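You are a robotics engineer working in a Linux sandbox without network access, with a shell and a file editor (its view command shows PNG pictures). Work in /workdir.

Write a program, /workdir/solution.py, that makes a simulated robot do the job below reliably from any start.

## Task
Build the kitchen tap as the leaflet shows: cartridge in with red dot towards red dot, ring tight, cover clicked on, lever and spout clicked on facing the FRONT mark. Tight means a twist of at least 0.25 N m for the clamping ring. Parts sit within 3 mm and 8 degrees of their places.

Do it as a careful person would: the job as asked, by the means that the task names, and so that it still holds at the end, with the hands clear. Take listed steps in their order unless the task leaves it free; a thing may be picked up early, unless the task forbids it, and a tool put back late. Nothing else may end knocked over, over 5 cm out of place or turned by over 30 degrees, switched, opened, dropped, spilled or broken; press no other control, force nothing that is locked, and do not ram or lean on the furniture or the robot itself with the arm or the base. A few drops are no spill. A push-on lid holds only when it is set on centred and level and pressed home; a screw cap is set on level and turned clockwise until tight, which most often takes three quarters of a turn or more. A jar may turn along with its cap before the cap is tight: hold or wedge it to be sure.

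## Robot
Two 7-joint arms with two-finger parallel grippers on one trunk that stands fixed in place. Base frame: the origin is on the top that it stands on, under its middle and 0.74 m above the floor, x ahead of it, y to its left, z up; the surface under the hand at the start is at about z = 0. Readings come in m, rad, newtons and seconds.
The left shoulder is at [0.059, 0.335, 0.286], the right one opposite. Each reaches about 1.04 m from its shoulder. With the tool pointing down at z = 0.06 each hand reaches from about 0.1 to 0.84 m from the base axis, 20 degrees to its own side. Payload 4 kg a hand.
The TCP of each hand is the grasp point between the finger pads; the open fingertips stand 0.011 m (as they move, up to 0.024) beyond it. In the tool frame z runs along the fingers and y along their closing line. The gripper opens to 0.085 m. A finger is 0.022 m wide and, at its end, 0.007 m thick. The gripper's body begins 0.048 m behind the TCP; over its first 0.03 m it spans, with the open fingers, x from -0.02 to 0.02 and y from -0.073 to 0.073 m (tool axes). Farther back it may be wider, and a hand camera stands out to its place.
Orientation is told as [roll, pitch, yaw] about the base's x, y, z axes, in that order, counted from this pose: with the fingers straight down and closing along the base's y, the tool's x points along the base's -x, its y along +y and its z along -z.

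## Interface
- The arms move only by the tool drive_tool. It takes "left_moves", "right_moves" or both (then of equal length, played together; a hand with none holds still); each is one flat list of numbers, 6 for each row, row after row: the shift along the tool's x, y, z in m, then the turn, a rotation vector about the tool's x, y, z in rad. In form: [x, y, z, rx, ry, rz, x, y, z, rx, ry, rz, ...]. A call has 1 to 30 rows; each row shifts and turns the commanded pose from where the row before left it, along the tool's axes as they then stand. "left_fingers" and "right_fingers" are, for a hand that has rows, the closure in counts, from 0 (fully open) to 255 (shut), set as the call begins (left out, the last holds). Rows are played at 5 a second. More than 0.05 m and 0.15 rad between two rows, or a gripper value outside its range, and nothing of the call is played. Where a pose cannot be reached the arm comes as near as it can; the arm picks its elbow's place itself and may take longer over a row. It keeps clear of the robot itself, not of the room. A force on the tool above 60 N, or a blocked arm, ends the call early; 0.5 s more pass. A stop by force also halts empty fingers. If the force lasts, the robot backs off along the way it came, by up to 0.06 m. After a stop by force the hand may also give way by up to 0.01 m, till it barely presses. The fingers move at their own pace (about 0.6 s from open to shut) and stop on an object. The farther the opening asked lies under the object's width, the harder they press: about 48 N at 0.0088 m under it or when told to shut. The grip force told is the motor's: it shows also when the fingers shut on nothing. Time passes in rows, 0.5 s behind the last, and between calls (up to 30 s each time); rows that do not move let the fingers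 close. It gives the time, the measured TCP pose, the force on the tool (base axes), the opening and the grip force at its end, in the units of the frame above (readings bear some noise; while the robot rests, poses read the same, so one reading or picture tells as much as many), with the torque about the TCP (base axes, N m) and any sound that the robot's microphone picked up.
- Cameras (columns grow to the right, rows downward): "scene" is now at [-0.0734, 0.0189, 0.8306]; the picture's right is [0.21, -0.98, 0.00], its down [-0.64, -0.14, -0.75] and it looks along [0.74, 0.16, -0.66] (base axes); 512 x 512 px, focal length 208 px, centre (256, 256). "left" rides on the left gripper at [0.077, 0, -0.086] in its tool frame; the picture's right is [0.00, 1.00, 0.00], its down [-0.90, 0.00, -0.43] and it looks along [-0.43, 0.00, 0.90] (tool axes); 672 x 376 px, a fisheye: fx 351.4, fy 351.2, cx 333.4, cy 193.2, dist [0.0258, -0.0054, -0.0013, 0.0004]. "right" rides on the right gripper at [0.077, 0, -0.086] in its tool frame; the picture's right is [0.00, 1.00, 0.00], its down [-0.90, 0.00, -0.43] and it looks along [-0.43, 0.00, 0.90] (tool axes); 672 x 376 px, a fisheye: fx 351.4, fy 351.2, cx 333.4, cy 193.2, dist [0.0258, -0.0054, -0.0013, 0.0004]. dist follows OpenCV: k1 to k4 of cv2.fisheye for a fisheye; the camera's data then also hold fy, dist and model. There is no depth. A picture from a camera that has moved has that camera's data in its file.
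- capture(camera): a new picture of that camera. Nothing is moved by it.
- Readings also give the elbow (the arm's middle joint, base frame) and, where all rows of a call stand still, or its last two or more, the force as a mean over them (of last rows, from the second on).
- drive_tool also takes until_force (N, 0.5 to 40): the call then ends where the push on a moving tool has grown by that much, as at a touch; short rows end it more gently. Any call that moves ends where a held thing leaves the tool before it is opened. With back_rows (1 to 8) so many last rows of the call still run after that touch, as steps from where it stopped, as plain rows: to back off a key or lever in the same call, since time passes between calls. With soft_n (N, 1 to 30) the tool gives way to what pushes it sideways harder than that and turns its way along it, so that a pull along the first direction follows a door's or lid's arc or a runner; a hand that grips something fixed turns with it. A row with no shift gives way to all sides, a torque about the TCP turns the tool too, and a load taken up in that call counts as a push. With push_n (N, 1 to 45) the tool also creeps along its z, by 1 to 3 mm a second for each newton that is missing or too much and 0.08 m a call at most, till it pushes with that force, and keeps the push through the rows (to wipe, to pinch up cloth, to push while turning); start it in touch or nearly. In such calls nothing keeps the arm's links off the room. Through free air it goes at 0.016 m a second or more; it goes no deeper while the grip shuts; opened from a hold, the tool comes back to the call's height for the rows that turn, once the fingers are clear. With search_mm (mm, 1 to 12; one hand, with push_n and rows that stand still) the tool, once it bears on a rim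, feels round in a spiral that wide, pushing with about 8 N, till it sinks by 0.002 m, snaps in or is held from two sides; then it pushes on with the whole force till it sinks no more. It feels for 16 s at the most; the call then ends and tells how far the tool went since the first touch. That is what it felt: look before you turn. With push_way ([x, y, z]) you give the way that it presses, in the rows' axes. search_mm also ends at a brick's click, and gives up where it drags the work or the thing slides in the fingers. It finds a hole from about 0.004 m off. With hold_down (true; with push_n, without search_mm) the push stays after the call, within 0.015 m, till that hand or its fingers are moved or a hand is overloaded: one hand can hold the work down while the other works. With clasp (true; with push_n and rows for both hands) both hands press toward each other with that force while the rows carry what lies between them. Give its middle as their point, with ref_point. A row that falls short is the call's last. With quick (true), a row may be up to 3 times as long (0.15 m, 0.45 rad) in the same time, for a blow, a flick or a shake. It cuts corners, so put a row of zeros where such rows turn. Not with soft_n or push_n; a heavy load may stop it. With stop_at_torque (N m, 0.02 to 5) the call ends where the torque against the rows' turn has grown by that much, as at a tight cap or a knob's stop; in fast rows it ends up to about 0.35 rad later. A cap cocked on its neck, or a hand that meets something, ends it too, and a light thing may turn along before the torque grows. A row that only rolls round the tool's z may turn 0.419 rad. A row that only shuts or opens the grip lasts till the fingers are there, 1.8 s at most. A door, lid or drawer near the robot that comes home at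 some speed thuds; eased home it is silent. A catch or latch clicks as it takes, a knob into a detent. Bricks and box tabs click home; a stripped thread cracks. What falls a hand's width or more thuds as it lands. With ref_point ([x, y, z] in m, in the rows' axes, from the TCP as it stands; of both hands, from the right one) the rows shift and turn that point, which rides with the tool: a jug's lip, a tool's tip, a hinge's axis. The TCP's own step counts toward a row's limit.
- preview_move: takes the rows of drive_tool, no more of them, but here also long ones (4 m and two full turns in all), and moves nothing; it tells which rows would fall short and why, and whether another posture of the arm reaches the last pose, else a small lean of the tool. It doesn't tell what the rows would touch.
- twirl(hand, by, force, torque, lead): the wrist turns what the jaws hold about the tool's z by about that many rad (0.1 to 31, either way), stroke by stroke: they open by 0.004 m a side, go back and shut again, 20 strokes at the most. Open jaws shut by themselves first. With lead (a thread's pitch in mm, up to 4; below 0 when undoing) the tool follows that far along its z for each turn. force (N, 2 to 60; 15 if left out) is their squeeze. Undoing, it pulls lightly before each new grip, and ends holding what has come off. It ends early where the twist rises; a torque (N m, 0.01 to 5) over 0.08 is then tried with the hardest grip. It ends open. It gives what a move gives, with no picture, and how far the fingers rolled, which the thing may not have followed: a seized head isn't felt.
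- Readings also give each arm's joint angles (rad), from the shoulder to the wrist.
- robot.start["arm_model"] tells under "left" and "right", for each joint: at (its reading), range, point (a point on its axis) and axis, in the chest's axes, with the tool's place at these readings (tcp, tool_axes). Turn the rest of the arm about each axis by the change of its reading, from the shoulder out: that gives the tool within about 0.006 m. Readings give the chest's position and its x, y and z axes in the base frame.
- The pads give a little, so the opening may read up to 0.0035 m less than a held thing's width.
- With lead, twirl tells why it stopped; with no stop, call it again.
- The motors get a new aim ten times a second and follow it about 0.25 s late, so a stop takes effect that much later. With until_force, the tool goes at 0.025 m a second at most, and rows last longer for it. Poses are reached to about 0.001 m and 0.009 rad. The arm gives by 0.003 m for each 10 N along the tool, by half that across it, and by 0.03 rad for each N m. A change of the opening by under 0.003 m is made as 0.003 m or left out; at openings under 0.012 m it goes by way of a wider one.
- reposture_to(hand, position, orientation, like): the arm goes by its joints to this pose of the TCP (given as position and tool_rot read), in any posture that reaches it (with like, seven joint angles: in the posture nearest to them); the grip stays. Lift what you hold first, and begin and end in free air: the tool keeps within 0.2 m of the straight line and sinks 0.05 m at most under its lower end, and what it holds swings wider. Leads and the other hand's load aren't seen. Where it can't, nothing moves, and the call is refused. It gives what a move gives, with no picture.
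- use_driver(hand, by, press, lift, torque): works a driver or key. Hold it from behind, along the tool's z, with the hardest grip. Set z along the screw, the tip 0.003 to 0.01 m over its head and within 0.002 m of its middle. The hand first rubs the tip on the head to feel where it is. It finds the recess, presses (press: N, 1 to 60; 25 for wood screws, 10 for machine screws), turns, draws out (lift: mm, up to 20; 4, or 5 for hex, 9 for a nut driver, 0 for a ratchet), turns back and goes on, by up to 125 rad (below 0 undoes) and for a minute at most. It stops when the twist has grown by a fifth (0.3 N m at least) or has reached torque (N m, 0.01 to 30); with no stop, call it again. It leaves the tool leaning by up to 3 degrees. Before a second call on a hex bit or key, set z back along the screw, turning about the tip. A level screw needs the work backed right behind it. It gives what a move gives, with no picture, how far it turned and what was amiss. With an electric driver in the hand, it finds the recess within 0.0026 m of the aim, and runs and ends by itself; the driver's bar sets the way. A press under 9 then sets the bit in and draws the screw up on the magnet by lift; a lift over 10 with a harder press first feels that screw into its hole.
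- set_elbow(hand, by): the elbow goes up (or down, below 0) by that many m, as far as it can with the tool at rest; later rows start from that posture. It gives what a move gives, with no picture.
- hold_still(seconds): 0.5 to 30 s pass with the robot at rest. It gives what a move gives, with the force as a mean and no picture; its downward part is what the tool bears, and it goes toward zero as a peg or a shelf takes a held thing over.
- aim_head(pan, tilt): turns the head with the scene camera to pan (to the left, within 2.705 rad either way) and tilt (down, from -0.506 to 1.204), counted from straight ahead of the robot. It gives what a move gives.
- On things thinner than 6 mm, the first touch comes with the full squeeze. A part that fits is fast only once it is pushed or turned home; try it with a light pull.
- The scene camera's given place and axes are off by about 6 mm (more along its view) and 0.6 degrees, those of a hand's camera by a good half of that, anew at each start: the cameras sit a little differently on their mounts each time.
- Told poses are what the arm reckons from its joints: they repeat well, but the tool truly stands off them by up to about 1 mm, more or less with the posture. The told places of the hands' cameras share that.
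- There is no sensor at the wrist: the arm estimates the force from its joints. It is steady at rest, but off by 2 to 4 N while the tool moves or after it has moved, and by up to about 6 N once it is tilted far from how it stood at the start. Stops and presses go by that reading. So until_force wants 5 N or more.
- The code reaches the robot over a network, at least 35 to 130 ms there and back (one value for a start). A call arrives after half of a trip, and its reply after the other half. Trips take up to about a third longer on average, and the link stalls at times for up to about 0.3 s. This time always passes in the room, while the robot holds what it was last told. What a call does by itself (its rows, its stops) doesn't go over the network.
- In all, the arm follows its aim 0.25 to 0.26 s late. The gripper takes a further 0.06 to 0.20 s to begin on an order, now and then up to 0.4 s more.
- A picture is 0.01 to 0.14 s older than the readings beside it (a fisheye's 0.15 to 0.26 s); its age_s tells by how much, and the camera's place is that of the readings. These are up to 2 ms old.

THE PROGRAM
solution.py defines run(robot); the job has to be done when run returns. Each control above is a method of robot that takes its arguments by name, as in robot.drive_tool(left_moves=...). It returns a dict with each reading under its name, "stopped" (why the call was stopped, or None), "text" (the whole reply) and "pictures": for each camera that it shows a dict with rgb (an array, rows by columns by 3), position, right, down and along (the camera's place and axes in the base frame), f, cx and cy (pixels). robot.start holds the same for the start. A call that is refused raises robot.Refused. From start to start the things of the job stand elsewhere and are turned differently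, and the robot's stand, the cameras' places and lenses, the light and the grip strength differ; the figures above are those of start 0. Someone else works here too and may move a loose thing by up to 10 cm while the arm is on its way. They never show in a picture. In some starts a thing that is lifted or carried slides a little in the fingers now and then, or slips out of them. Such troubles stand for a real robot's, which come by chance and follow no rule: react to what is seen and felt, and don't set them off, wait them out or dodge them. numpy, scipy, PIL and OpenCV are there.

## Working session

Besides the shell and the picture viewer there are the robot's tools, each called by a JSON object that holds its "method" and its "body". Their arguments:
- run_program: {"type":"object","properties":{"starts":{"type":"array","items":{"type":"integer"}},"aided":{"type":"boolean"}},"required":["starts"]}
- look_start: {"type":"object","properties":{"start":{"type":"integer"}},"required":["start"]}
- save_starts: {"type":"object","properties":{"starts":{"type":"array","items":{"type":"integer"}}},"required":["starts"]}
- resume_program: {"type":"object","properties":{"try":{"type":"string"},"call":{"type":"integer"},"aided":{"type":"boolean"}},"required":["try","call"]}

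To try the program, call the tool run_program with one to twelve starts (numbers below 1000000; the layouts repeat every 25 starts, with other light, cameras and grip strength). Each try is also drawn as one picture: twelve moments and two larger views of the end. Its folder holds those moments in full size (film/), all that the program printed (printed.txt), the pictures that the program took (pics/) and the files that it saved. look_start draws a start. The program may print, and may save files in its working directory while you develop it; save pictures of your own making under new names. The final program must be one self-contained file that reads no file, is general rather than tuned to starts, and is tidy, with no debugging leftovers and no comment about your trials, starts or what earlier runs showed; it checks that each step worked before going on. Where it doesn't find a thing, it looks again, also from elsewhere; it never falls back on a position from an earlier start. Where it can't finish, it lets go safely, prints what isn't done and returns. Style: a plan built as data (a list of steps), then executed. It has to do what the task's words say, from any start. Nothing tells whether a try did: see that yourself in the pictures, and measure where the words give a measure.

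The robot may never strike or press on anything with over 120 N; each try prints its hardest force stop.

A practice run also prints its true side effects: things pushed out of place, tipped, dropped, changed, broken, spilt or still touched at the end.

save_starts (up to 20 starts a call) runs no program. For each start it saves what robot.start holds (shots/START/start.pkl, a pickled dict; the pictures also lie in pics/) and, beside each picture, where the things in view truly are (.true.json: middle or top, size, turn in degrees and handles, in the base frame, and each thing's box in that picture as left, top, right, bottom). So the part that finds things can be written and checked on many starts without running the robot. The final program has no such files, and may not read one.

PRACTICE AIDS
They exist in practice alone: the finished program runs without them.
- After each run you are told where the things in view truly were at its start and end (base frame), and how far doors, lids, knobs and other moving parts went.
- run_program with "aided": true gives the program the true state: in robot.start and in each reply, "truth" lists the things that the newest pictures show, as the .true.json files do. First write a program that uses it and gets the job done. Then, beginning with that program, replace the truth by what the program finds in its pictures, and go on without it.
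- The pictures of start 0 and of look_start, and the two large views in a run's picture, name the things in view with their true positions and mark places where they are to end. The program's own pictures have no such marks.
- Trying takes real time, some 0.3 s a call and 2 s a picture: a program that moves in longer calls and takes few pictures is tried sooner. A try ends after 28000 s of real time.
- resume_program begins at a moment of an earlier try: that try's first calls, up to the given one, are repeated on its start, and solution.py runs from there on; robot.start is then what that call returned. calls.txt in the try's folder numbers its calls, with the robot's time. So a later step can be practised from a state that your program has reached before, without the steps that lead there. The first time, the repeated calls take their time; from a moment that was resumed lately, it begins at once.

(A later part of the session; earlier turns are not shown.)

```bash
cd /workdir; cat dev/src/40_motion.py dev/src/50_bench.py
```

```text
# ---------------------------------------------------------------------------- arms and hands

TOOL_DOWN = turn(Y, np.pi)
LINK_RADIUS = 0.055
FULL_GAP = 0.085
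ALOFT = shift(0.52, 0, 0.42) @ turn(Z, np.pi) @ TOOL_DOWN
TABLE = Body(Box((-600, 1400), (-1000, 1000), (-50, 0)))
TRUNK = Body(Pipe(60, [(0, 0, 0), (-80, 0, 850)]))


def zyz_angles(turns, flipped):
    """The angles about z, y and z that make each turn; flipped picks the other of the two sets."""
    angles = np.c_[np.arctan2(turns[:, 1, 2], turns[:, 0, 2]),
                   np.arccos(np.clip(turns[:, 2, 2], -1, 1)),
                   np.arctan2(turns[:, 2, 1], -turns[:, 2, 0])]
    other = (angles * (1, -1, 1) + (2 * np.pi, np.pi, 2 * np.pi)) % (2 * np.pi) - np.pi
    return np.where(flipped, other, angles)


class Arm:
    """Where joint angles put an arm, and which joint angles reach a pose."""

    CHOICES = grid(np.arange(-80, 81, 10) * DEG, (0, 1), (0, 1))
    JOINT_ROOM = np.array([0.25, 0.15, 0.25, 0.07, 0.25, 0.12, 0.3])

    def __init__(self, start, side):
        model = start["arm_model"][side]
        chest = frame(start["chest position"], np.transpose(start["chest axes"]))
        self.read_at = np.array(model["at"])
        self.points = carry(chest, model["point"])
        self.axes = unit(model["axis"] @ chest[:3, :3].T)
        self.tool = chest @ frame(model["tcp"], np.transpose(model["tool_axes"]))
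        self.low, self.high = np.transpose(model["range"])
        (self.upright,), (links,) = self.forward(np.zeros((1, 7)))
        self.shoulder = links[0]
        self.lengths = np.diff(np.r_[links[:, 2], self.upright[2, 3]])
        nudged = self.forward(np.eye(7) * 0.1)[0]
        self.signs = np.sign([twist(pose @ inverse(self.upright))[3:].sum() for pose in nudged])
        self.outward = np.sign(self.shoulder[1])

    def forward(self, joints):
        """The tool's pose and the places of shoulder, elbow and wrist for rows of angles."""
        pose, places = np.eye(4), []
        for point, axis, angles in zip(self.points, self.axes, (joints - self.read_at).T):
            step = np.tile(np.eye(4), (len(joints), 1, 1))
            step[:, :3, :3] = Rotation.from_rotvec(np.outer(angles, axis)).as_matrix()
            step[:, :3, 3] = point - step[:, :3, :3] @ point
            pose = pose @ step
            places.append((pose @ np.r_[point, 1])[:, :3])
        return pose @ self.tool, np.stack(places[1::2], 1)

    def solutions(self, pose):
        """Joint angles for every swivel of the elbow and every branch; NaN where they don't do."""
        upper, lower, hand = self.lengths
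        swivel, flip_shoulder, flip_wrist = self.CHOICES.T[..., None]
        line = np.tile(pose[:3, 3] - hand * pose[:3, 2] - self.shoulder, (len(swivel), 1))
        for _ in range(3):
            squared = (line ** 2).sum(1, keepdims=True)
            bend = np.arccos(np.clip((squared - upper ** 2 - lower ** 2) / (2 * upper * lower), -1, 1))
            rise = np.arctan2(lower * np.sin(bend), upper + lower * np.cos(bend))
            left = unit(np.cross(Z, line))
            out = np.cross(unit(line), left) * np.cos(swivel) + left * np.sin(swivel)
            along, hinge = unit(line) * np.cos(rise) + out * np.sin(rise), np.cross(out, unit(line))
            upper_arm = np.stack([np.cross(hinge, along), hinge, along], -1)
            forearm = upper_arm @ Rotation.from_rotvec(bend * Y).as_matrix()
            wrist = forearm.transpose(0, 2, 1) @ pose[:3, :3] @ self.upright[:3, :3].T
            joints = self.signs * np.c_[zyz_angles(upper_arm, flip_shoulder), bend,
                                        zyz_angles(wrist, flip_wrist)]
            miss = pose[:3, 3] - self.forward(joints)[0][:, :3, 3]
            line = line + miss
        usable = ((joints > self.low + self.JOINT_ROOM) & (joints < self.high - self.JOINT_ROOM)
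                  & (np.linalg.norm(miss, axis=1, keepdims=True) < 0.008))
        return np.where(usable.all(1, keepdims=True), joints, np.nan)

    def postures(self, poses):
        """Ways to pass through nearby poses in one posture, with how awkward each is."""
        joints = np.array([self.solutions(pose) for pose in poses])
        room = np.minimum(joints - self.low, self.high - joints)[..., ::2]
        awkward = (np.exp(-room / 0.35).sum(-1) * 3
                   + 2 * np.exp(-(joints[..., [1, 5]] / 0.35) ** 2).sum(-1)
                   + 4 * np.exp(-joints[..., 3] / 0.4)).max(0)
        awkward += (self.CHOICES[:, 0] * self.outward - 0.25) ** 2
        usable = np.isfinite(awkward) & (np.abs(np.diff(joints, axis=0)) < 1.7).all((0, 2))
        return joints[:, usable], awkward[usable]

    def stages(self, first, last):
        """Joint angles to halt at, so that the tool never strays far from a straight line."""
        places = self.forward(np.linspace(first, last, 15))[0][:, :3, 3]
        line = Pipe(0, (places[[0, -1]] + [[0], [1e-6]]) / MM)
        if line.distance(places).max() < 0.16 and places[:, 2].min() > places[[0, -1], 2].min() - 0.035:
            return [last]
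        return self.stages(first, (first + last) / 2) + self.stages((first + last) / 2, last)

    def link_points(self, joints):
        shoulder, elbow, wrist = np.moveaxis(self.forward(joints)[1], 1, 0)
        return np.stack([shoulder + (elbow - shoulder) * part for part in (0.5, 0.65, 0.8)]
                        + [elbow + (wrist - elbow) * part for part in np.linspace(0, 1, 7)], 1)


def clearance(points, bodies, within=0.03):
    """The least distance of each set of points from the bodies, up to a limit."""
    return np.min([np.full(points.shape[:-2], within)]
                  + [body.nearness(points, within).min(-1) for body in bodies], axis=0)


def along_poses(poses, points):
    poses = np.asarray(poses)
    return points @ poses[:, :3, :3].transpose(0, 2, 1) + poses[:, None, :3, 3]


@functools.lru_cache(64)
def finger_points(gap, step):
    body = gripper(gap)
    return np.vstack([body.skin(step)] + [box.corners() for box in body.solids])


def has_room(poses, gaps, obstacles):
    """Whether the hand, at each of the openings, touches nothing at any of the poses."""
    if clearance(along_poses(poses, WRIST.skin(0.012)), obstacles, 0.01).min() < 0.007:
        return False
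    return all(clearance(along_poses(poses, finger_points(gap, step)), obstacles, 0.003).min() > MM
               for step in (0.03, 0.005) for gap in gaps)


def between(first, last, count):
    step = twist(inverse(first) @ last)
    return [first @ untwist(step * part) for part in np.linspace(0, 1, count + 1)[1:]]


class Unreachable(Setback):
    """A move could not be begun."""


class Missing(Setback):
    """A thorough search has failed."""


class Slip(Setback):
    """A part has left the fingers."""

    def __init__(self, part, body):
        super().__init__(f"the {part.name} slipped out of the fingers")
        self.part, self.body = part, body


class Link:
    """The robot, its newest readings and the snaps that it has heard."""

    def __init__(self, robot):
        self.robot, self.readings, self.snaps = robot, robot.start, 0

    def call(self, control, **arguments):
        try:
            self.readings = getattr(self.robot, control)(**arguments)
        except self.robot.Refused as refusal:
            raise Unreachable(f"{control} was refused: {refusal}") from None
        self.snaps += any("heard" in line and ("snap" in line or "click" in line)
                          for line in self.readings["text"].splitlines())
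        return self.readings

    def picture(self, camera):
        return self.robot.capture(camera=camera)["pictures"][camera]


@dataclass
class Load:
    """A part in a hand, with its pose in the tool's frame."""
    part: Part
    hold: np.ndarray
    width: float

    @property
    def grip(self):
        return Grip(inverse(self.hold), self.width)


class Hand:
    def __init__(self, link, side):
        self.link, self.side = link, side
        self.arm = Arm(link.readings, side)
        self.camera = Camera()
        self.load = None
        self.lens = inverse(self.pose) @ View(link.readings["pictures"][side], self.camera, ()).told

    def reading(self, name):
        return np.array(self.link.readings[f"{self.side}_{name}"], float)

    @property
    def pose(self):
        axes = Rotation.from_euler("xyz", self.reading("tool_rot")).as_matrix()
        return frame(self.reading("position"), axes) @ TOOL_DOWN

    @property
    def joints(self):
        return self.reading("joint angles")

    @property
    def gap(self):
        return float(np.clip(self.reading("finger_gap"), 0, FULL_GAP))

    @property
    def push(self):
        """How hard the tool bears down."""
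        return self.reading("ft_force")[2]

    @property
    def pads(self):
        """The frame of the tool, moved out to where the fingers bear on its load."""
        return self.pose @ shift(0, 0, finger_reach(self.gap) - 5 * MM)

    def bodies(self):
        """The arm, the gripper and the wrist."""
        links = self.arm.forward(self.joints[None])[1][0] / MM
        gap = self.load.width + 2 * MM if self.load else self.gap
        return [Body(Pipe(LINK_RADIUS / MM, [links[0] * (1, 1, 0), *links])),
                gripper(gap).at(self.pose), WRIST.at(self.pose)]

    @property
    def held(self):
        """What it holds, where that now is."""
        return self.load.part.shape.at(self.pose @ self.load.hold)

    def do(self, control, **arguments):
        """Runs a control and makes sure that the load is still there. Tells why it was stopped."""
        stopped = self.link.call(control, **arguments)["stopped"]
        if self.load and self.gap < 0.6 * self.load.width - 2 * MM:
            lost, self.load = Slip(self.load.part, self.held), None
            raise lost
        return stopped

    def drive(self, rows, **options):
        moves = {f"{self.side}_moves": [float(number) for number in np.ravel(rows)]}
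        return self.do("drive_tool", **moves, **options)

    def slide(self, pose, step=0.02, **options):
        """Moves straight to a pose. Tells why it was stopped, if it was."""
        distance, angle = apart(self.pose, pose)
        poses = [self.pose, *between(self.pose, pose, int(max(distance / step, angle / 0.1)) + 1)]
        rows = [twist(inverse(first) @ second) for first, second in zip(poses, poses[1:])]
        for first in range(0, len(rows), 30):
            stopped = self.drive(rows[first:first + 30], **options)
            if stopped:
                return stopped
        return None

    def settle(self, seconds=0.7):
        self.do("hold_still", seconds=seconds)

    def rise(self, height):
        self.slide(shift(0, 0, height) @ self.pose)

    def bear_down(self, force, seconds=1, **options):
        """Pushes straight down. The push stays until the next move takes it back."""
        way = (-Z @ self.pose[:3, :3]).tolist()
        self.drive(np.zeros((int(5 * seconds), 6)), push_n=force, push_way=way, **options)

    def line_up(self, pose):
        """Goes to a nearby pose in free air as exactly as the readings allow."""
        for _ in range(4):
            self.settle(0.5)
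            distance, angle = apart(self.pose, pose)
            if distance < 0.15 * MM and angle < 0.2 * DEG:
                return
            self.slide(pose)

    def fingers(self, gap):
        counts = int(round(255 * (1 - np.clip(gap / FULL_GAP, 0, 1))))
        self.drive(np.zeros(6), **{f"{self.side}_fingers": counts})

    def reposture(self, pose, joints):
        angles = Rotation.from_matrix((pose @ TOOL_DOWN)[:3, :3]).as_euler("xyz")
        stopped = self.do("reposture_to", hand=self.side, position=pose[:3, 3].tolist(),
                          orientation=angles.tolist(), like=joints.tolist())
        if stopped or apart(self.pose, pose)[0] > 0.01:
            raise Setback(f"the {self.side} hand was stopped on its way ({stopped})")

    def vantage(self, target, distance, lean, azimuth):
        """The tool's pose from which its camera looks at a point."""
        out = (turn(Z, azimuth) @ turn(Y, lean))[:3, 2]
        right = -turn(Z, azimuth)[:3, 1]
        axes = np.c_[right, np.cross(right, out), -out]
        return frame(target + out * distance, axes) @ turn(X, -6 * DEG) @ inverse(self.lens)

    def postures(self, poses, obstacles):
        """Joint angles at the first pose from which all poses are reached, by rising cost."""
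        joints, awkward = self.arm.postures(poses)
        if not len(awkward):
            return []
        links = np.hstack([self.arm.link_points(each) for each in joints])
        free = clearance(links, obstacles, 0.1) > LINK_RADIUS + 0.025
        cost = awkward + np.abs(joints[0] - self.joints) @ (0.4, 0.4, 0.4, 0.2, 0.3, 0.3, 0.1)
        return [(cost[index], joints[0, index]) for index in np.argsort(cost) if free[index]]

    def hull(self):
        """Points all over the hand and what it holds, in the tool's frame."""
        points = [finger_points(self.gap, 0.015), WRIST.skin(0.03)]
        if self.load:
            points.append(self.load.part.shape.at(self.load.hold).skin(0.01))
        return np.vstack(points)

    def leg_is_clear(self, first, last, obstacles):
        joints = np.linspace(first, last, int(np.abs(last - first).max() / 0.06) + 5)
        links = clearance(self.arm.link_points(joints), obstacles, LINK_RADIUS + 0.02)
        if links.min() < min(links[0], links[-1]) - 0.005:
            return False
        poses = self.arm.forward(joints)[0]
        gone, left = (np.linalg.norm(poses[:, :3, 3] - poses[end, :3, 3], axis=1) for end in (0, -1))
        room = clearance(along_poses(poses, self.hull()), obstacles, 0.03)
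        wanted = np.minimum(0.028, np.minimum(room[0] + 0.1 * gone, room[-1] + 0.1 * left) - 0.003)
        return (room > wanted).all()

    def routes(self, poses, obstacles):
        """Clear ways to the first pose, each a list of joint angles; low and direct ones first."""
        def nearest(pose, joints):
            options = self.arm.solutions(pose)
            change = np.nan_to_num(np.abs(options - joints).sum(1), nan=np.inf)
            return [options[change.argmin()]] if change.min() < 3 else []

        def raised(pose, joints, height):
            rise = height - pose[2, 3]
            return nearest(shift(0, 0, rise) @ pose, joints) if rise > 0.02 else []

        def candidates():
            postures = [joints for _, joints in self.postures(poses, obstacles)]
            for choice in (postures[:1], postures[1:16:3]):
                for height, joints in itertools.product((0, 0.17, 0.23, 0.3, 0.38), choice):
                    yield raised(self.pose, self.joints, height) + raised(poses[0], joints, height) + [joints]
            for joints, (_, aloft) in itertools.product(postures[:4:3], self.postures([ALOFT], obstacles)[:9:2]):
                yield raised(self.pose, self.joints, 0.38) + [aloft] + raised(poses[0], joints, 0.38) + [joints]

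        is_clear = functools.cache(lambda first, last: self.leg_is_clear(
            np.array(first), np.array(last), obstacles))
        for route in dict.fromkeys(tuple(map(tuple, [self.joints, *route])) for route in candidates()):
            legs = list(zip(route, route[1:]))
            if all(is_clear(*leg) for leg in legs):
                yield [stage for leg in legs for stage in self.arm.stages(*np.array(leg))]

    def reach(self, options, obstacles):
        """Goes to the first pose of the easiest option, and tells which that was, or None.

        An option is a cost and the poses that the hand has to be able to go on to.
        """
        ranked = sorted((cost + posture[0], index) for index, (cost, poses) in enumerate(options)
                        for posture in self.postures(poses, obstacles)[:1])
        for _, index in ranked[:8]:
            for route in itertools.islice(self.routes(options[index][1], obstacles), 4):
                try:
                    for joints in route[:-1]:
                        self.reposture(self.arm.forward(joints[None])[0][0], joints)
                    self.reposture(options[index][1][0], route[-1])
                    return index
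                except Unreachable:
                    continue
        return None


# ---------------------------------------------------------------------------- the bench

# How readily a fit shifts (mm) and turns (degrees) a body along and about x, y and z.
FLAT_GIVE = (10, 10, 1, 0.2, 0.2, 5)
LOOSE_GIVE = (4, 4, 4, 8, 8, 10)
SPIN_GIVE = (1, 1, 1, 2, 2, 15)
CLOSE_GIVE = (1, 1, 0.4, 0.5, 0.5, 1)
SLAB_GIVE = (1, 1, 1, 0.1, 0.1, 0.2)
GRIP_GIVE = (1, 0.3, 0.2, 0.2, 0.2, 0.5)
SLIDE_GIVE = (0.5, 0.3, 2, 0.2, 0.2, 0.5)
PIVOT_GIVE = (3, 0.3, 3, 0.5, 6, 1.5)

# The support from which a thing is worth a closer look, and from which it counts as seen.
LIKELY, SURE = 0.2, 0.3


class Bench:
    """What stands where on the table, as last seen."""

    def __init__(self):
        self.places = {}
        self.fitted = []
        self.unexplored = []

    def seat(self, part):
        return self.places[slab] @ part.seat

    def body(self, thing):
        return thing.shape.at(self.seat(thing) if thing in self.fitted else self.places[thing])

    def things(self, *without):
        return [thing for thing in self.places if thing not in without]

    def sight(self, views, *without, more=()):
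        return Sight(views, [*map(self.body, self.things(*without)), *more])

    def obstacles(self, *without):
        return [TABLE, *self.unexplored] + [
            thing.room.at(self.places[thing]) if thing.room else self.body(thing)
            for thing in self.things(*without)]

    def offset(self, part, pose):
        """How far a pose of a part is from its seat: sideways, in height and in angle."""
        mouth = shift(0, 0, part.entry)
        off = inverse(self.seat(part) @ mouth) @ pose @ mouth
        angle = tilt(off) if part.is_round else apart(off, np.eye(4))[1]
        return np.linalg.norm(off[:2, 3]), off[2, 3], angle

    def has_entered(self, part, pose):
        aside, height, angle = self.offset(part, pose)
        return aside < 3 * MM and height < part.loose + 2.5 * MM and angle < 7 * DEG

    def could_lie(self, thing, body):
        """Whether a body would rest on something where it is, and not stick in it."""
        skin = body.skin(0.004 if thing in PARTS else 0.02)
        others = [TABLE, *map(self.body, self.things(thing))]
        room = np.min([other.nearness(skin, 0.01) for other in others], axis=0)
        printed = leaflet in self.things(thing) and np.mean(
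            leaflet.room.at(self.places[leaflet]).distance(skin) < 0) > 0.5
        return room.min() < 5 * MM and np.mean(room < -3 * MM) < 0.1 and not printed

    def candidates(self, thing, views, centre, half, cell=2.5 * MM):
        """Where in a square a thing may be, with the support for each place; the best first."""
        sight = self.sight(views, thing)
        slices = Field(sight, centre, half, cell)
        seeds = [seed for up in thing.ups for seed in slices.sweep(
            thing.shape, resting(up), thing.floors, thing.is_round and abs(up[2]) == 1)]
        seeds += [thing.shape.at(pose) for pose in self.usual_poses(thing)
                  if np.abs(pose[:2, 3] - centre[:2]).max() < half]
        give, spin_give = (LOOSE_GIVE, SPIN_GIVE) if thing in PARTS else (FLAT_GIVE, FLAT_GIVE)
        bodies = [sight.fit(seed, give) for seed in seeds]
        rated = [(sight.support(body), body) for body in bodies if self.could_lie(thing, body)]
        kept = []
        for support, body in sorted(rated, key=lambda pair: -pair[0]):
            if support > LIKELY / 2 and all(np.linalg.norm(body.middle - other.middle) > 0.02
                                            for _, other in kept):
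                body = sight.best_fit([body.at(body.pose @ turn(Z, angle))
                                       for angle in around(thing.spins)], spin_give)
                kept.append((sight.support(body), body))
        return sorted([pair for pair in kept if pair[0] > LIKELY], key=lambda pair: -pair[0])

    def usual_poses(self, thing):
        poses = [self.places[thing]] if thing in self.places else []
        if thing in PARTS:
            poses += [self.seat(thing) @ shift(0, 0, part * thing.entry) for part in (0, 0.5, 1)]
            if thing.holder is not None:
                poses.append(self.places[thing.board] @ thing.holder)
        return poses

    def note(self, thing, views, centre, half, cell=2.5 * MM):
        """Notes a thing at its likeliest place in the pictures. Tells whether it has one."""
        found = self.candidates(thing, views, centre, half, cell)
        if found:
            self.places[thing] = found[0][1].pose
        return bool(found)

    def refresh(self, views, centre):
        """Follows whatever near a point is no longer where it was."""
        for thing in self.things(leaflet, *self.fitted):
            body, sight = self.body(thing), self.sight(views, thing)
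            if (np.linalg.norm(body.middle - centre) < 0.22
                    and sight.support(sight.fit(body, CLOSE_GIVE)) < SURE):
                self.note(thing, views, body.middle, 0.15)

    def search_spots(self, part, first):
        """Points around which to look for a part, in order."""
        spots = [first] + [self.body(thing).middle for thing in (part.board, slab, *BOARDS)]
        spots += [first + 0.2 * way for way in level_ways(6)]
        kept = []
        for spot in spots:
            if all(np.linalg.norm(spot[:2] - other[:2]) > 0.08 for other in kept):
                kept.append(np.r_[spot[:2], 0.02])
        return kept

    def free_spots(self, part, near):
        """Places on the boards with room around them; near and roomy ones first."""
        on_board = grid(spread(-0.07, 0.07, 0.028), spread(-0.1, 0.1, 0.028), [BOARD_TOP])
        spots = np.vstack([carry(self.places[board], on_board) for board in BOARDS])
        others = [fixture.at(self.places[board]) for board, fixture in zip(BOARDS, (RAILS, PEGS))]
        others += [self.body(thing) for thing in self.things(part, *BOARDS)]
        room = clearance(spots[:, None] + 0.01 * Z, others, 0.07)
        order = np.argsort(np.linalg.norm(spots - near, axis=1) - 4 * room)
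        return spots[order][room[order] > 0.03]
```

```bash
cd /workdir; cat dev/src/60_lookout.py dev/src/70_fitter.py dev/src/80_plan.py
```

```text
# ---------------------------------------------------------------------------- looking

HEAD_AIMS = [(0, 0.85), (0, 1.1), (0.5, 0.85), (-0.5, 0.85), (0, 0.6)]
PARK_HEIGHT = 0.42
UNSEEN = Body(Box((150, 1400), (-1000, 1000), (-50, 300)))

# Standpoints of a hand's camera: its distance, its lean and its azimuth (in degrees, from the
# way that the arm reaches), and how far aside of the target it aims.
SLAB_VIEWS = [(0.27, 15, -130, 0.03, 0), (0.23, 40, -75, 0, 0.04), (0.21, 20, -20, -0.03, 0),
              (0.24, 42, 30, 0, -0.04), (0.21, 22, 80, 0.02, 0.02), (0.25, 35, 130, 0, 0)]
WIDE_VIEWS = [(0.34, 18, azimuth, 0, 0) for azimuth in (110, 0, -110)]
CLOSE_VIEWS = [(0.16, 35, azimuth, 0, 0) for azimuth in (-70, 70)]


class Lookout:
    """Works with one hand at a time and keeps the bench up to date."""

    def __init__(self, robot):
        self.link = Link(robot)
        self.hands = [Hand(self.link, side) for side in ("left", "right")]
        self.hand = None
        self.bench = Bench()

    @property
    def other(self):
        return next(hand for hand in self.hands if hand is not self.hand)

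    def obstacles(self, *without):
        other = self.other
        load = [other.held] if other.load else []
        return [*self.bench.obstacles(*without), TRUNK, *other.bodies(), *load]

    def hands_for(self, point):
        """Both hands, the handier for a point first."""
        return sorted(self.hands, key=lambda hand: np.linalg.norm(point - hand.arm.shoulder)
                      - 0.1 * (hand is self.hand))

    def park(self):
        """Takes the hand at work out to its own side, above everything."""
        if self.hand is None:
            return
        side = self.hand.arm.outward
        options = [(0, [shift(0.36, 0.48 * side, PARK_HEIGHT) @ turn(Z, yaw * side * DEG) @ TOOL_DOWN])
                   for yaw in (-90, -45, -135)]
        if self.hand.reach(options, self.obstacles()) is None:
            raise Setback(f"the {self.hand.side} hand finds no way aside")
        self.hand = None

    def use(self, hand):
        if self.hand is not hand:
            self.park()
            self.hand = hand
        if not hand.camera.calibrated:
            self.learn_camera()

    def look(self):
        hand = self.hand
        hand.settle()
        return View(self.link.picture(hand.side), hand.camera, hand.bodies()[:2] + self.other.bodies())

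    def view_from(self, target, distance, lean, azimuth):
        """A picture of a point from a standpoint or from near it, or None."""
        hand, obstacles, options = self.hand, self.obstacles(), []
        if hand.gap < FULL_GAP - 2 * MM:
            hand.fingers(FULL_GAP)
        for turned, farther in itertools.product((0, 20, -20, 40, -40, 65, -65), (0, 0.04, 0.1)):
            pose = hand.vantage(target, distance + farther, lean, azimuth + turned * DEG)
            if clearance(carry(pose, hand.hull()), obstacles) > 0.025:
                options.append((abs(turned) / 10 + farther * 60, [pose]))
        return None if hand.reach(options, obstacles) is None else self.look()

    def views(self, target, standpoints, margin=0):
        outward = bearing(target - self.hand.arm.shoulder)
        views = [self.view_from(target + (*aside, 0), distance + margin, lean * DEG, outward + azimuth * DEG)
                 for distance, lean, azimuth, *aside in standpoints]
        views = [view for view in views if view]
        if len(views) < 2:
            raise Unreachable("the hand finds no standpoints to look from")
        return views

    def side_view(self):
        """A picture of the held part by the other hand, along the closing line, or None."""
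        worker, helper = self.hand, self.other
        target, closing = worker.held.middle, worker.pose[:3, 1]
        ways = sorted((closing, -closing), key=(target - helper.arm.shoulder).dot)
        self.hand = helper
        try:
            views = (self.view_from(target, 0.26, 55 * DEG, bearing(way)) for way in ways)
            view = next(filter(None, views), None) if helper.camera.calibrated else None
            self.park()
        finally:
            self.hand = worker
        return view

    def learn_camera(self):
        """Calibrates the hand's camera on the slab, and then places the slab exactly."""
        bench, views = self.bench, []
        for margin in (0, 0.03):
            centre = bench.body(slab).middle
            views += self.views(centre, SLAB_VIEWS, margin)
            balance_colours(views, bench.body(slab))
            calibrate(views, bench.body(slab))
            if bench.note(slab, views[:3], centre, 0.14, 4 * MM) and calibrate(views, bench.body(slab)):
                bench.places[slab] = bench.sight(views, slab).fit(bench.body(slab), FLAT_GIVE).pose
                balance_colours(views, bench.body(slab))
                self.hand.camera.calibrated = True
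                return
        raise Setback(f"the {self.hand.side} camera could not be calibrated")

    def overview(self):
        """Finds the leaflet and the slab with the head's camera; gives the boards' poses."""
        bench, camera, ahead = self.bench, Camera(), np.array([0.45, 0, 0])
        bench.places, bench.unexplored = {}, [UNSEEN]
        for hand in self.hands:
            hand.rise(PARK_HEIGHT - hand.pose[2, 3])
        for self.hand in self.hands:
            self.park()
        bench.unexplored = []
        for pan, tilt_down in HEAD_AIMS:
            self.link.call("aim_head", pan=pan, tilt=tilt_down)
            self.hands[0].settle()
            arms = [body for hand in self.hands for body in hand.bodies()]
            views = [View(self.link.picture("scene"), camera, arms)]
            if all(thing in bench.places or bench.note(thing, views, ahead, 0.7, 6 * MM)
                   for thing in (leaflet, slab)):
                balance_colours(views, bench.body(slab))
                found = bench.candidates(any_board, views, bench.body(slab).middle, 0.55, 6 * MM)
                boards = [body.pose for _, body in found]
                others = [pose for pose in boards if apart(pose, boards[0])[0] > 0.18]
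                if others:
                    return [boards[0], others[0]]
        raise Setback("the slab, the boards and the leaflet were not all found")

    def take_stock(self):
        """Finds the slab, tells the boards apart and notes where the parts lie."""
        bench, surveys = self.bench, []
        boards = sorted(self.overview(), key=lambda pose: -pose[1, 3])
        bench.unexplored = [BOARD_ROOM.at(pose) for pose in boards]
        for pose in boards:
            views = self.survey(pose[:3, 3])
            found = bench.candidates(any_board, views, pose[:3, 3], 0.2, 4 * MM)
            if not found:
                raise Setback("a board is not where it seemed to be")
            pose = found[0][1].pose
            surveys.append((bench.sight(views).support(PEGS.at(pose)), pose, views))
        surveys.sort(key=lambda survey: survey[0])
        bench.places.update({board: pose for board, (_, pose, _) in zip(BOARDS, surveys)})
        bench.unexplored = []
        for part in PARTS:
            _, pose, views = surveys[BOARDS.index(part.board)]
            if not bench.note(part, views, pose[:3, 3], 0.24) and part.holder is not None:
                bench.places[part] = pose @ part.holder

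    def survey(self, centre):
        self.use(self.hands_for(centre)[0])
        return self.views(centre, WIDE_VIEWS)

    def examine(self, part, guess):
        """Looks closely where a part is thought to be, and notes it if it is seen there."""
        bench = self.bench
        self.use(self.hands_for(guess.middle)[0])
        size = np.linalg.norm(guess.skin(0.01) - guess.middle, axis=1).max()
        views = self.views(guess.middle, CLOSE_VIEWS, size)
        if apart(guess.pose, bench.seat(part))[0] < 0.05:
            bench.places[slab] = bench.sight(views, slab).fit(bench.body(slab), SLAB_GIVE).pose
        bench.places[part] = guess.pose
        for support, body in bench.candidates(part, views, guess.middle, size + 0.04)[:1]:
            if support > SURE and np.linalg.norm(body.middle - guess.middle) < 0.03:
                bench.places[part] = body.pose
                return True
        del bench.places[part]
        return False

    def find(self, part, near=None):
        """Notes exactly how a part lies. If it isn't where it was, it is searched for."""
        bench = self.bench
        if part in bench.places:
            guess = bench.body(part)
            near = guess.middle
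            if self.examine(part, guess):
                return
        for centre in bench.search_spots(part, bench.body(part.board).middle if near is None else near):
            try:
                views = self.survey(centre)
                bench.refresh(views, centre)
                for _, guess in bench.candidates(part, views, centre, 0.24)[:2]:
                    bench.places[part] = guess.pose
                    if self.examine(part, guess):
                        return
            except Unreachable:
                continue
        raise Missing(f"the {part.name} is nowhere to be seen")


# ---------------------------------------------------------------------------- handling

GUARD = 12          # N: a touch that ends an approach
MOST_LEAN = 76 * DEG
HOVER = 0.06        # above a seat, a part is clear of the tap
FIRM = 23           # N: a push that shows a part to be at its stop
TIGHT = 0.4         # N m
PRESSES = (12, 20, 27, 33, 39, 45, 45)


@dataclass
class Hold:
    """A grip that the hand has room for, with its opening and the poses on its way."""
    grip: Grip
    gap: float
    poses: list
    cost: float
    up: np.ndarray


def standoff(part, grip):
    """How far the tool has to draw back from a grip to be clear of the part."""
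    behind = carry(inverse(grip.tool), part.shape.skin(0.004))[:, 2].min()
    return max(0.05, finger_reach(grip.width) - behind + 0.022)


def laid(part, up, spot, yaw):
    """The pose of a part that lies on a spot with one of its own directions up."""
    body = part.shape.at(turn(Z, yaw) @ resting(up))
    return shift(spot - (*body.middle[:2], body.creases(8)[:, 2].min())) @ body.pose


class Fitter(Lookout):
    """Takes parts, turns them over, sets them in and makes them fast."""

    def __init__(self, robot):
        super().__init__(robot)
        self.clicked = set()
        self.lost_at = {}

    # ---- planning

    def hold_at(self, hand, part, pose, grip, cost=0, up=Z):
        """How a hand gets to a grip on a part that has a pose, or None."""
        tool, obstacles = pose @ grip.tool, self.bench.obstacles(part)
        way = [tool @ shift(0, 0, -back) for back in np.linspace(standoff(part, grip), 0, 6)]
        lifted = shift(0, 0, HOVER) @ tool
        poses = [way[0], tool, lifted]
        if has_room([tool, lifted], [grip.width], obstacles) and hand.postures(poses, obstacles):
            for spare in (0.024, 0.010):
                if has_room(way, [grip.width + spare], obstacles + [part.shape.at(pose)]):
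                    return Hold(grip, grip.width + spare, poses, cost + 4 * (spare < 0.02), up)
        return None

    def holds(self, hand, part, pose, grips, ups=(Z,)):
        """Holds by which a part can be taken from a pose and brought to stand with an up."""
        rated = []
        for grip in grips:
            tool, pointing = pose @ grip.tool, grip.tool[:3, 2]
            up = min(ups, key=pointing.dot)
            leans = np.arccos(np.clip([-tool[2, 2], -up @ pointing], -1, 1))
            askew = abs(tool[2, 1]) + abs(up @ grip.tool[:3, 1])
            if leans.max() < MOST_LEAN and askew < 0.45:
                rated.append((grip.cost + 4 * leans @ leans + 10 * askew, grip, up))
        for cost, grip, up in sorted(rated, key=lambda each: each[0]):
            hold = self.hold_at(hand, part, pose, grip, cost, up)
            if hold:
                yield hold

    def seatings(self, hand, part, grip):
        """The tool's poses above the seat and at it, for each turn that will do."""
        obstacles = self.bench.obstacles(part)
        for angle in around(12) if part.is_round else [0]:
            poses = [self.bench.seat(part) @ turn(Z, angle) @ shift(0, 0, height) @ grip.tool
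                     for height in (HOVER, part.loose)]
            if has_room(poses, [grip.width], obstacles) and hand.postures(poses, obstacles):
                yield poses

    def rests(self, hand, part, grip, up, near):
        """Poses to set a part down in, from which it can be taken on again."""
        others = self.bench.obstacles(part)
        for spot, yaw in itertools.product(self.bench.free_spots(part, near)[:6], around(8)):
            pose = laid(part, up, spot, yaw)
            body = part.shape.at(pose)
            if (clearance(body.skin(0.006) + 0.006 * Z, others) > 0.005
                    and self.hold_at(hand, part, pose, grip)
                    and any(self.holds(hand, part, pose, part.grips + part.handles))):
                yield pose

    # ---- taking and letting go

    def take(self, part, holds):
        """Closes the hand on a part by the easiest of the holds."""
        hand, bench = self.hand, self.bench
        choice = hand.reach([(hold.cost, hold.poses) for hold in holds], self.obstacles())
        if choice is None:
            raise Unreachable(f"the hand finds no way to the {part.name}")
        grip = holds[choice].grip
        hand.fingers(holds[choice].gap)
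        sight = bench.sight([self.look()], part)
        body = sight.fit(bench.body(part), CLOSE_GIVE)
        if sight.support(body) < LIKELY:
            raise Setback(f"the {part.name} is no longer where it was")
        bench.places[part] = body.pose
        if hand.slide(body.pose @ grip.tool, until_force=GUARD):
            raise Setback(f"the hand met something on its way to the {part.name}")
        hand.line_up(body.pose @ grip.tool)
        hand.fingers(0)
        if not -4 * MM < hand.gap - grip.width < 2.5 * MM:
            raise Setback(f"the fingers missed the {part.name}")
        hand.load = Load(part, inverse(grip.tool), grip.width)
        self.note_hold(bench.sight([self.look()], part).fit(hand.held, GRIP_GIVE, hand.pads))

    def note_hold(self, body):
        self.hand.load.hold = inverse(self.hand.pose) @ body.pose

    def lift(self):
        del self.bench.places[self.hand.load.part]
        self.hand.rise(HOVER)

    def release(self):
        hand = self.hand
        load, hand.load = hand.load, None
        self.bench.places[load.part] = hand.pose @ load.hold
        hand.fingers(load.width + 0.012)
        return load

    def let_go(self):
        if self.hand.load:
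            load = self.release()
            self.hand.slide(self.hand.pose @ shift(0, 0, -standoff(load.part, load.grip)))

    def check_hold(self, view):
        """Follows a part that has slid up or down in the fingers. Tells whether all is as it was."""
        hand = self.hand
        sight, expected = self.bench.sight([view], hand.load.part), hand.held
        steady = sight.fit(expected, GRIP_GIVE, hand.pads)
        slid = sight.best_fit([expected.at(shift(0, 0, -drop * MM) @ expected.pose)
                               for drop in (-4, 3, 6, 9)], SLIDE_GIVE, hand.pads)
        body = slid if sight.support(slid) > 1.15 * sight.support(steady) else steady
        self.note_hold(body)
        return sight.support(body) > SURE and np.linalg.norm(body.middle - expected.middle) < MM

    def remeasure_hold(self, view):
        """Finds out anew how the part sits, with a second picture from the side if there is one."""
        hand, bench, beside = self.hand, self.bench, self.side_view()
        sight, body = bench.sight([view], hand.load.part), hand.held
        if beside:
            beside.told = bench.places[slab] @ inverse(self.slab_in(beside)) @ beside.told
            sight, pads = bench.sight([view, beside], hand.load.part), hand.pads
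            moves = [pads @ shift(across * MM, 0, along * MM) @ turn(Y, angle * DEG) @ inverse(pads)
                     for across, along, angle in grid((-3, 3), (-4, 0, 4), range(-15, 16, 5))]
            body = sight.best_fit([body.at(move @ body.pose) for move in [np.eye(4), *moves]],
                                  PIVOT_GIVE, pads)
        if sight.support(body) < LIKELY:
            raise Setback(f"it is not clear how the {hand.load.part.name} sits in the hand")
        self.note_hold(body)

    def set_down(self, poses):
        """Lets go of the held part in the first of the poses that the hand gets to."""
        hand, load = self.hand, self.hand.load
        for pose in poses:
            path = [shift(0, 0, height) @ pose @ load.grip.tool for height in (HOVER, 0)]
            if hand.reach([(0, path)], self.obstacles(load.part)) is not None:
                self.check_hold(self.look())
                hand.line_up(shift(0, 0, HOVER - 0.02) @ pose @ load.grip.tool)
                hand.slide(shift(0, 0, -MM) @ pose @ load.grip.tool, 0.004, until_force=GUARD)
                return self.let_go()
        raise Unreachable(f"there is no place to set the {load.part.name} down")

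    def fetch(self, part):
        """Lifts a part by a grip that it can be fitted with. Tells whether there is one."""
        pose = self.bench.places[part]
        for hand in self.hands_for(pose[:3, 3]):
            holds = [hold for hold in itertools.islice(self.holds(hand, part, pose, part.grips), 12)
                     if any(self.seatings(hand, part, hold.grip))]
            if holds:
                self.use(hand)
                self.take(part, holds)
                self.lift()
                return True
        return False

    def turn_over(self, part):
        """Sets a part down on a free spot: upright, or else a quarter turn nearer to that."""
        pose = self.bench.places[part]
        for ups, hand in itertools.product(part.stands, self.hands_for(pose[:3, 3])):
            for hold in itertools.islice(self.holds(hand, part, pose, part.handles, ups), 6):
                rests = list(itertools.islice(self.rests(hand, part, hold.grip, hold.up, pose[:3, 3]), 4))
                if rests:
                    self.use(hand)
                    self.take(part, [hold])
                    self.lift()
                    return self.set_down(rests)
        raise Unreachable(f"the {part.name} lies where it can't be taken")

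    # ---- fitting

    def over_seat(self, height):
        load = self.hand.load
        return self.bench.seat(load.part) @ shift(0, 0, height) @ load.grip.tool

    def held_height(self):
        return self.bench.offset(self.hand.load.part, self.hand.held.pose)[1]

    def slab_in(self, view):
        """The slab's pose as a picture shows it past the held part."""
        hand, bench = self.hand, self.bench
        sight = bench.sight([view], slab, hand.load.part, more=[hand.held])
        body = sight.fit(bench.body(slab), SLAB_GIVE, bench.seat(hand.load.part))
        if sight.support(body) < LIKELY:
            raise Setback("the slab is no longer where it was")
        return body.pose

    def aim(self, in_doubt=False):
        """Measures the held part and the slab anew, in one picture."""
        view = self.look()
        unchanged = self.check_hold(view)
        self.bench.places[slab] = self.slab_in(view)
        if in_doubt or not unchanged:
            self.remeasure_hold(view)

    def insert(self, part):
        """Carries the held part to the tap and enters it."""
        hand, load, bench = self.hand, self.hand.load, self.bench
        options = [(0, poses) for poses in self.seatings(hand, part, load.grip)]
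        choice = hand.reach(options, self.obstacles(part))
        if choice is None:
            raise Unreachable(f"the hand finds no way to the tap with the {part.name}")
        load.hold = inverse(options[choice][1][0]) @ bench.seat(part) @ shift(0, 0, HOVER)
        for attempt in range(3):
            self.aim(in_doubt=attempt > 0)
            hand.line_up(self.over_seat(max(self.held_height(), part.entry + 4 * MM)))
            hand.slide(self.over_seat(part.entry + 4 * MM), until_force=GUARD)
            self.aim()
            hand.line_up(self.over_seat(part.entry + 2.5 * MM))
            hand.slide(self.over_seat(part.loose), 0.002, until_force=GUARD)
            hand.settle()
            if not bench.has_entered(part, hand.held.pose):
                hand.bear_down(10, search_mm=3)
            hand.bear_down(2)
            self.check_hold(self.look())
            if bench.has_entered(part, hand.held.pose):
                return
            hand.rise(part.entry + 8 * MM - self.held_height())
        raise Setback(f"the {part.name} does not enter")

    def press(self, part):
        """Pushes harder and harder till the part clicks or, if it has no click, is firmly down."""
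        hand, snaps = self.hand, self.link.snaps
        for force in PRESSES:
            hand.bear_down(force, seconds=1.4, soft_n=3)
            if self.link.snaps > snaps:
                self.clicked.add(part)
                break
            if not part.clicks and hand.push > FIRM and self.held_height() < MM:
                break
        hand.bear_down(1, seconds=2)

    def regrip(self, part):
        """Makes sure that the hand holds a part that has entered, and from above."""
        if self.hand.load and tilt(self.hand.pose @ TOOL_DOWN) > 25 * DEG:
            self.let_go()
            self.find(part)
        if not self.hand.load:
            if not self.bench.has_entered(part, self.bench.places[part]):
                raise Setback(f"the {part.name} has come out again")
            holds = self.holds(self.hand, part, self.bench.places[part], part.grips)
            self.take(part, list(itertools.islice(holds, 12)))
            self.hand.slide(self.over_seat(self.held_height()))

    def push_home(self, part):
        """Pushes a part home in the grip that holds it."""
        self.regrip(part)
        self.press(part)
        self.let_go()

    def press_home(self, part, gap):
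        """Presses a part home with the fingertips on its top."""
        hand, bench = self.hand, self.bench
        self.let_go()
        hand.fingers(gap)
        top = bench.body(part).skin(0.004)[:, 2].max() + finger_reach(gap)
        options = [(0, [shift(bench.seat(part)[:2, 3], top + above) @ turn(Z, yaw) @ TOOL_DOWN
                        for above in (0.035, 0.002)])
                   for yaw in heading(hand.pose @ TOOL_DOWN) + around(4)]
        choice = hand.reach(options, self.obstacles())
        if choice is None:
            raise Unreachable(f"the hand finds no way onto the {part.name}")
        hand.slide(options[choice][1][1], until_force=GUARD)
        self.press(part)
        hand.rise(0.04)

    def screw_tight(self, part):
        """Turns a part down its thread till the twist is well above what counts as tight."""
        hand, bench = self.hand, self.bench
        self.regrip(part)
        hand.bear_down(6, soft_n=3)
        hand.bear_down(1)
        self.release()
        grips = [bench.seat(part) @ turn(Z, angle) @ shift(0, 0, 3.5 * MM) @ part.grips[0].tool
                 for angle in around(72)]
        grip = min(grips, key=lambda pose: apart(pose, hand.pose)[1])
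        for _ in range(4):
            hand.line_up(grip)
            stopped = hand.do("twirl", hand=hand.side, by=19, force=25, torque=TIGHT, lead=1.5)
            if "torque asked for" in str(stopped):
                bench.places[part] = bench.seat(part)
                return hand.rise(0.05)
        raise Setback(f"the {part.name} is not tight yet")

    def inspect(self, part):
        """Makes sure that a part is at its place, and fast."""
        self.find(part)
        aside, height, angle = self.bench.offset(part, self.bench.places[part])
        if np.hypot(aside, height) > 2.3 * MM or angle > 5 * DEG:
            raise Setback(f"the {part.name} is {np.hypot(aside, height) / MM:.1f} mm and "
                          f"{angle / DEG:.0f} degrees off its place")
        if part.clicks and part not in self.clicked:
            raise Setback(f"the {part.name} has not clicked")

    def recover(self, setback):
        """Leaves the hand empty and in free air."""
        hand = self.hand
        if isinstance(setback, Slip):
            self.bench.places.pop(setback.part, None)
            self.lost_at[setback.part] = setback.body.middle
        if hand is None:
            return
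        if hand.load:
            self.put_away()
        if clearance(carry(hand.pose, hand.hull()), self.obstacles()) < 0.02:
            hand.fingers(hand.gap + 0.012)
            hand.slide(hand.pose @ shift(0, 0, -0.06))

    def put_away(self):
        hand, load, bench = self.hand, self.hand.load, self.bench
        part, near = load.part, hand.held.middle
        hand.bear_down(1, seconds=0.4)
        if part in bench.places or bench.has_entered(part, hand.held.pose):
            return self.let_go()
        hand.rise(0.04)
        up = min((up for ups in part.stands for up in ups), key=load.grip.tool[:3, 2].dot)
        holder = [] if part.holder is None else [bench.places[part.board] @ part.holder]
        self.set_down(itertools.chain(self.rests(hand, part, load.grip, up, near), holder))


# ---------------------------------------------------------------------------- the plan

@dataclass
class Step:
    goal: str
    part: Part
    fasten: Callable
    options: dict = field(default_factory=dict)


PLAN = [
    Step("cartridge in, red dot towards red dot", cartridge, Fitter.push_home),
    Step("clamping ring tight", ring, Fitter.screw_tight),
    Step("cover clicked on", cover, Fitter.press_home, {"gap": 0.031}),
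    Step("lever clicked on, facing FRONT", lever, Fitter.press_home, {"gap": 0}),
    Step("spout clicked in, facing FRONT", spout, Fitter.push_home),
]
ATTEMPTS = 10


def perform(fitter, step):
    """Takes a part from wherever it is to being fast in its place."""
    part, bench = step.part, fitter.bench
    for _ in range(4):
        fitter.find(part, fitter.lost_at.pop(part, None))
        if bench.has_entered(part, bench.places[part]):
            break
        fitter.clicked.discard(part)
        if fitter.fetch(part):
            fitter.insert(part)
            break
        fitter.turn_over(part)
    else:
        raise Setback(f"the {part.name} will not stand upright")
    step.fasten(fitter, part, **step.options)
    fitter.inspect(part)
    bench.fitted.append(part)


def persist(fitter, action, *arguments):
    """Tries an action till it works. Tells whether it did."""
    trouble = None
    for _ in range(ATTEMPTS):
        try:
            if trouble:
                fitter.recover(trouble)
            action(fitter, *arguments)
            return True
        except Setback as setback:
            print(f"Setback: {setback}")
            if isinstance(setback, Missing) and isinstance(trouble, Missing):
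                break
            trouble = setback
    return False


def withdraw(fitter):
    fitter.recover(None)
    fitter.park()
    for fitter.hand in fitter.hands:
        fitter.park()


def run(robot):
    fitter = Fitter(robot)
    left_to_do = list(PLAN)
    if persist(fitter, Fitter.take_stock):
        while left_to_do and persist(fitter, perform, left_to_do[0]):
            print(f"Done: {left_to_do.pop(0).goal}")
    persist(fitter, withdraw)
    for step in left_to_do:
        print(f"NOT done: {step.goal}")
```

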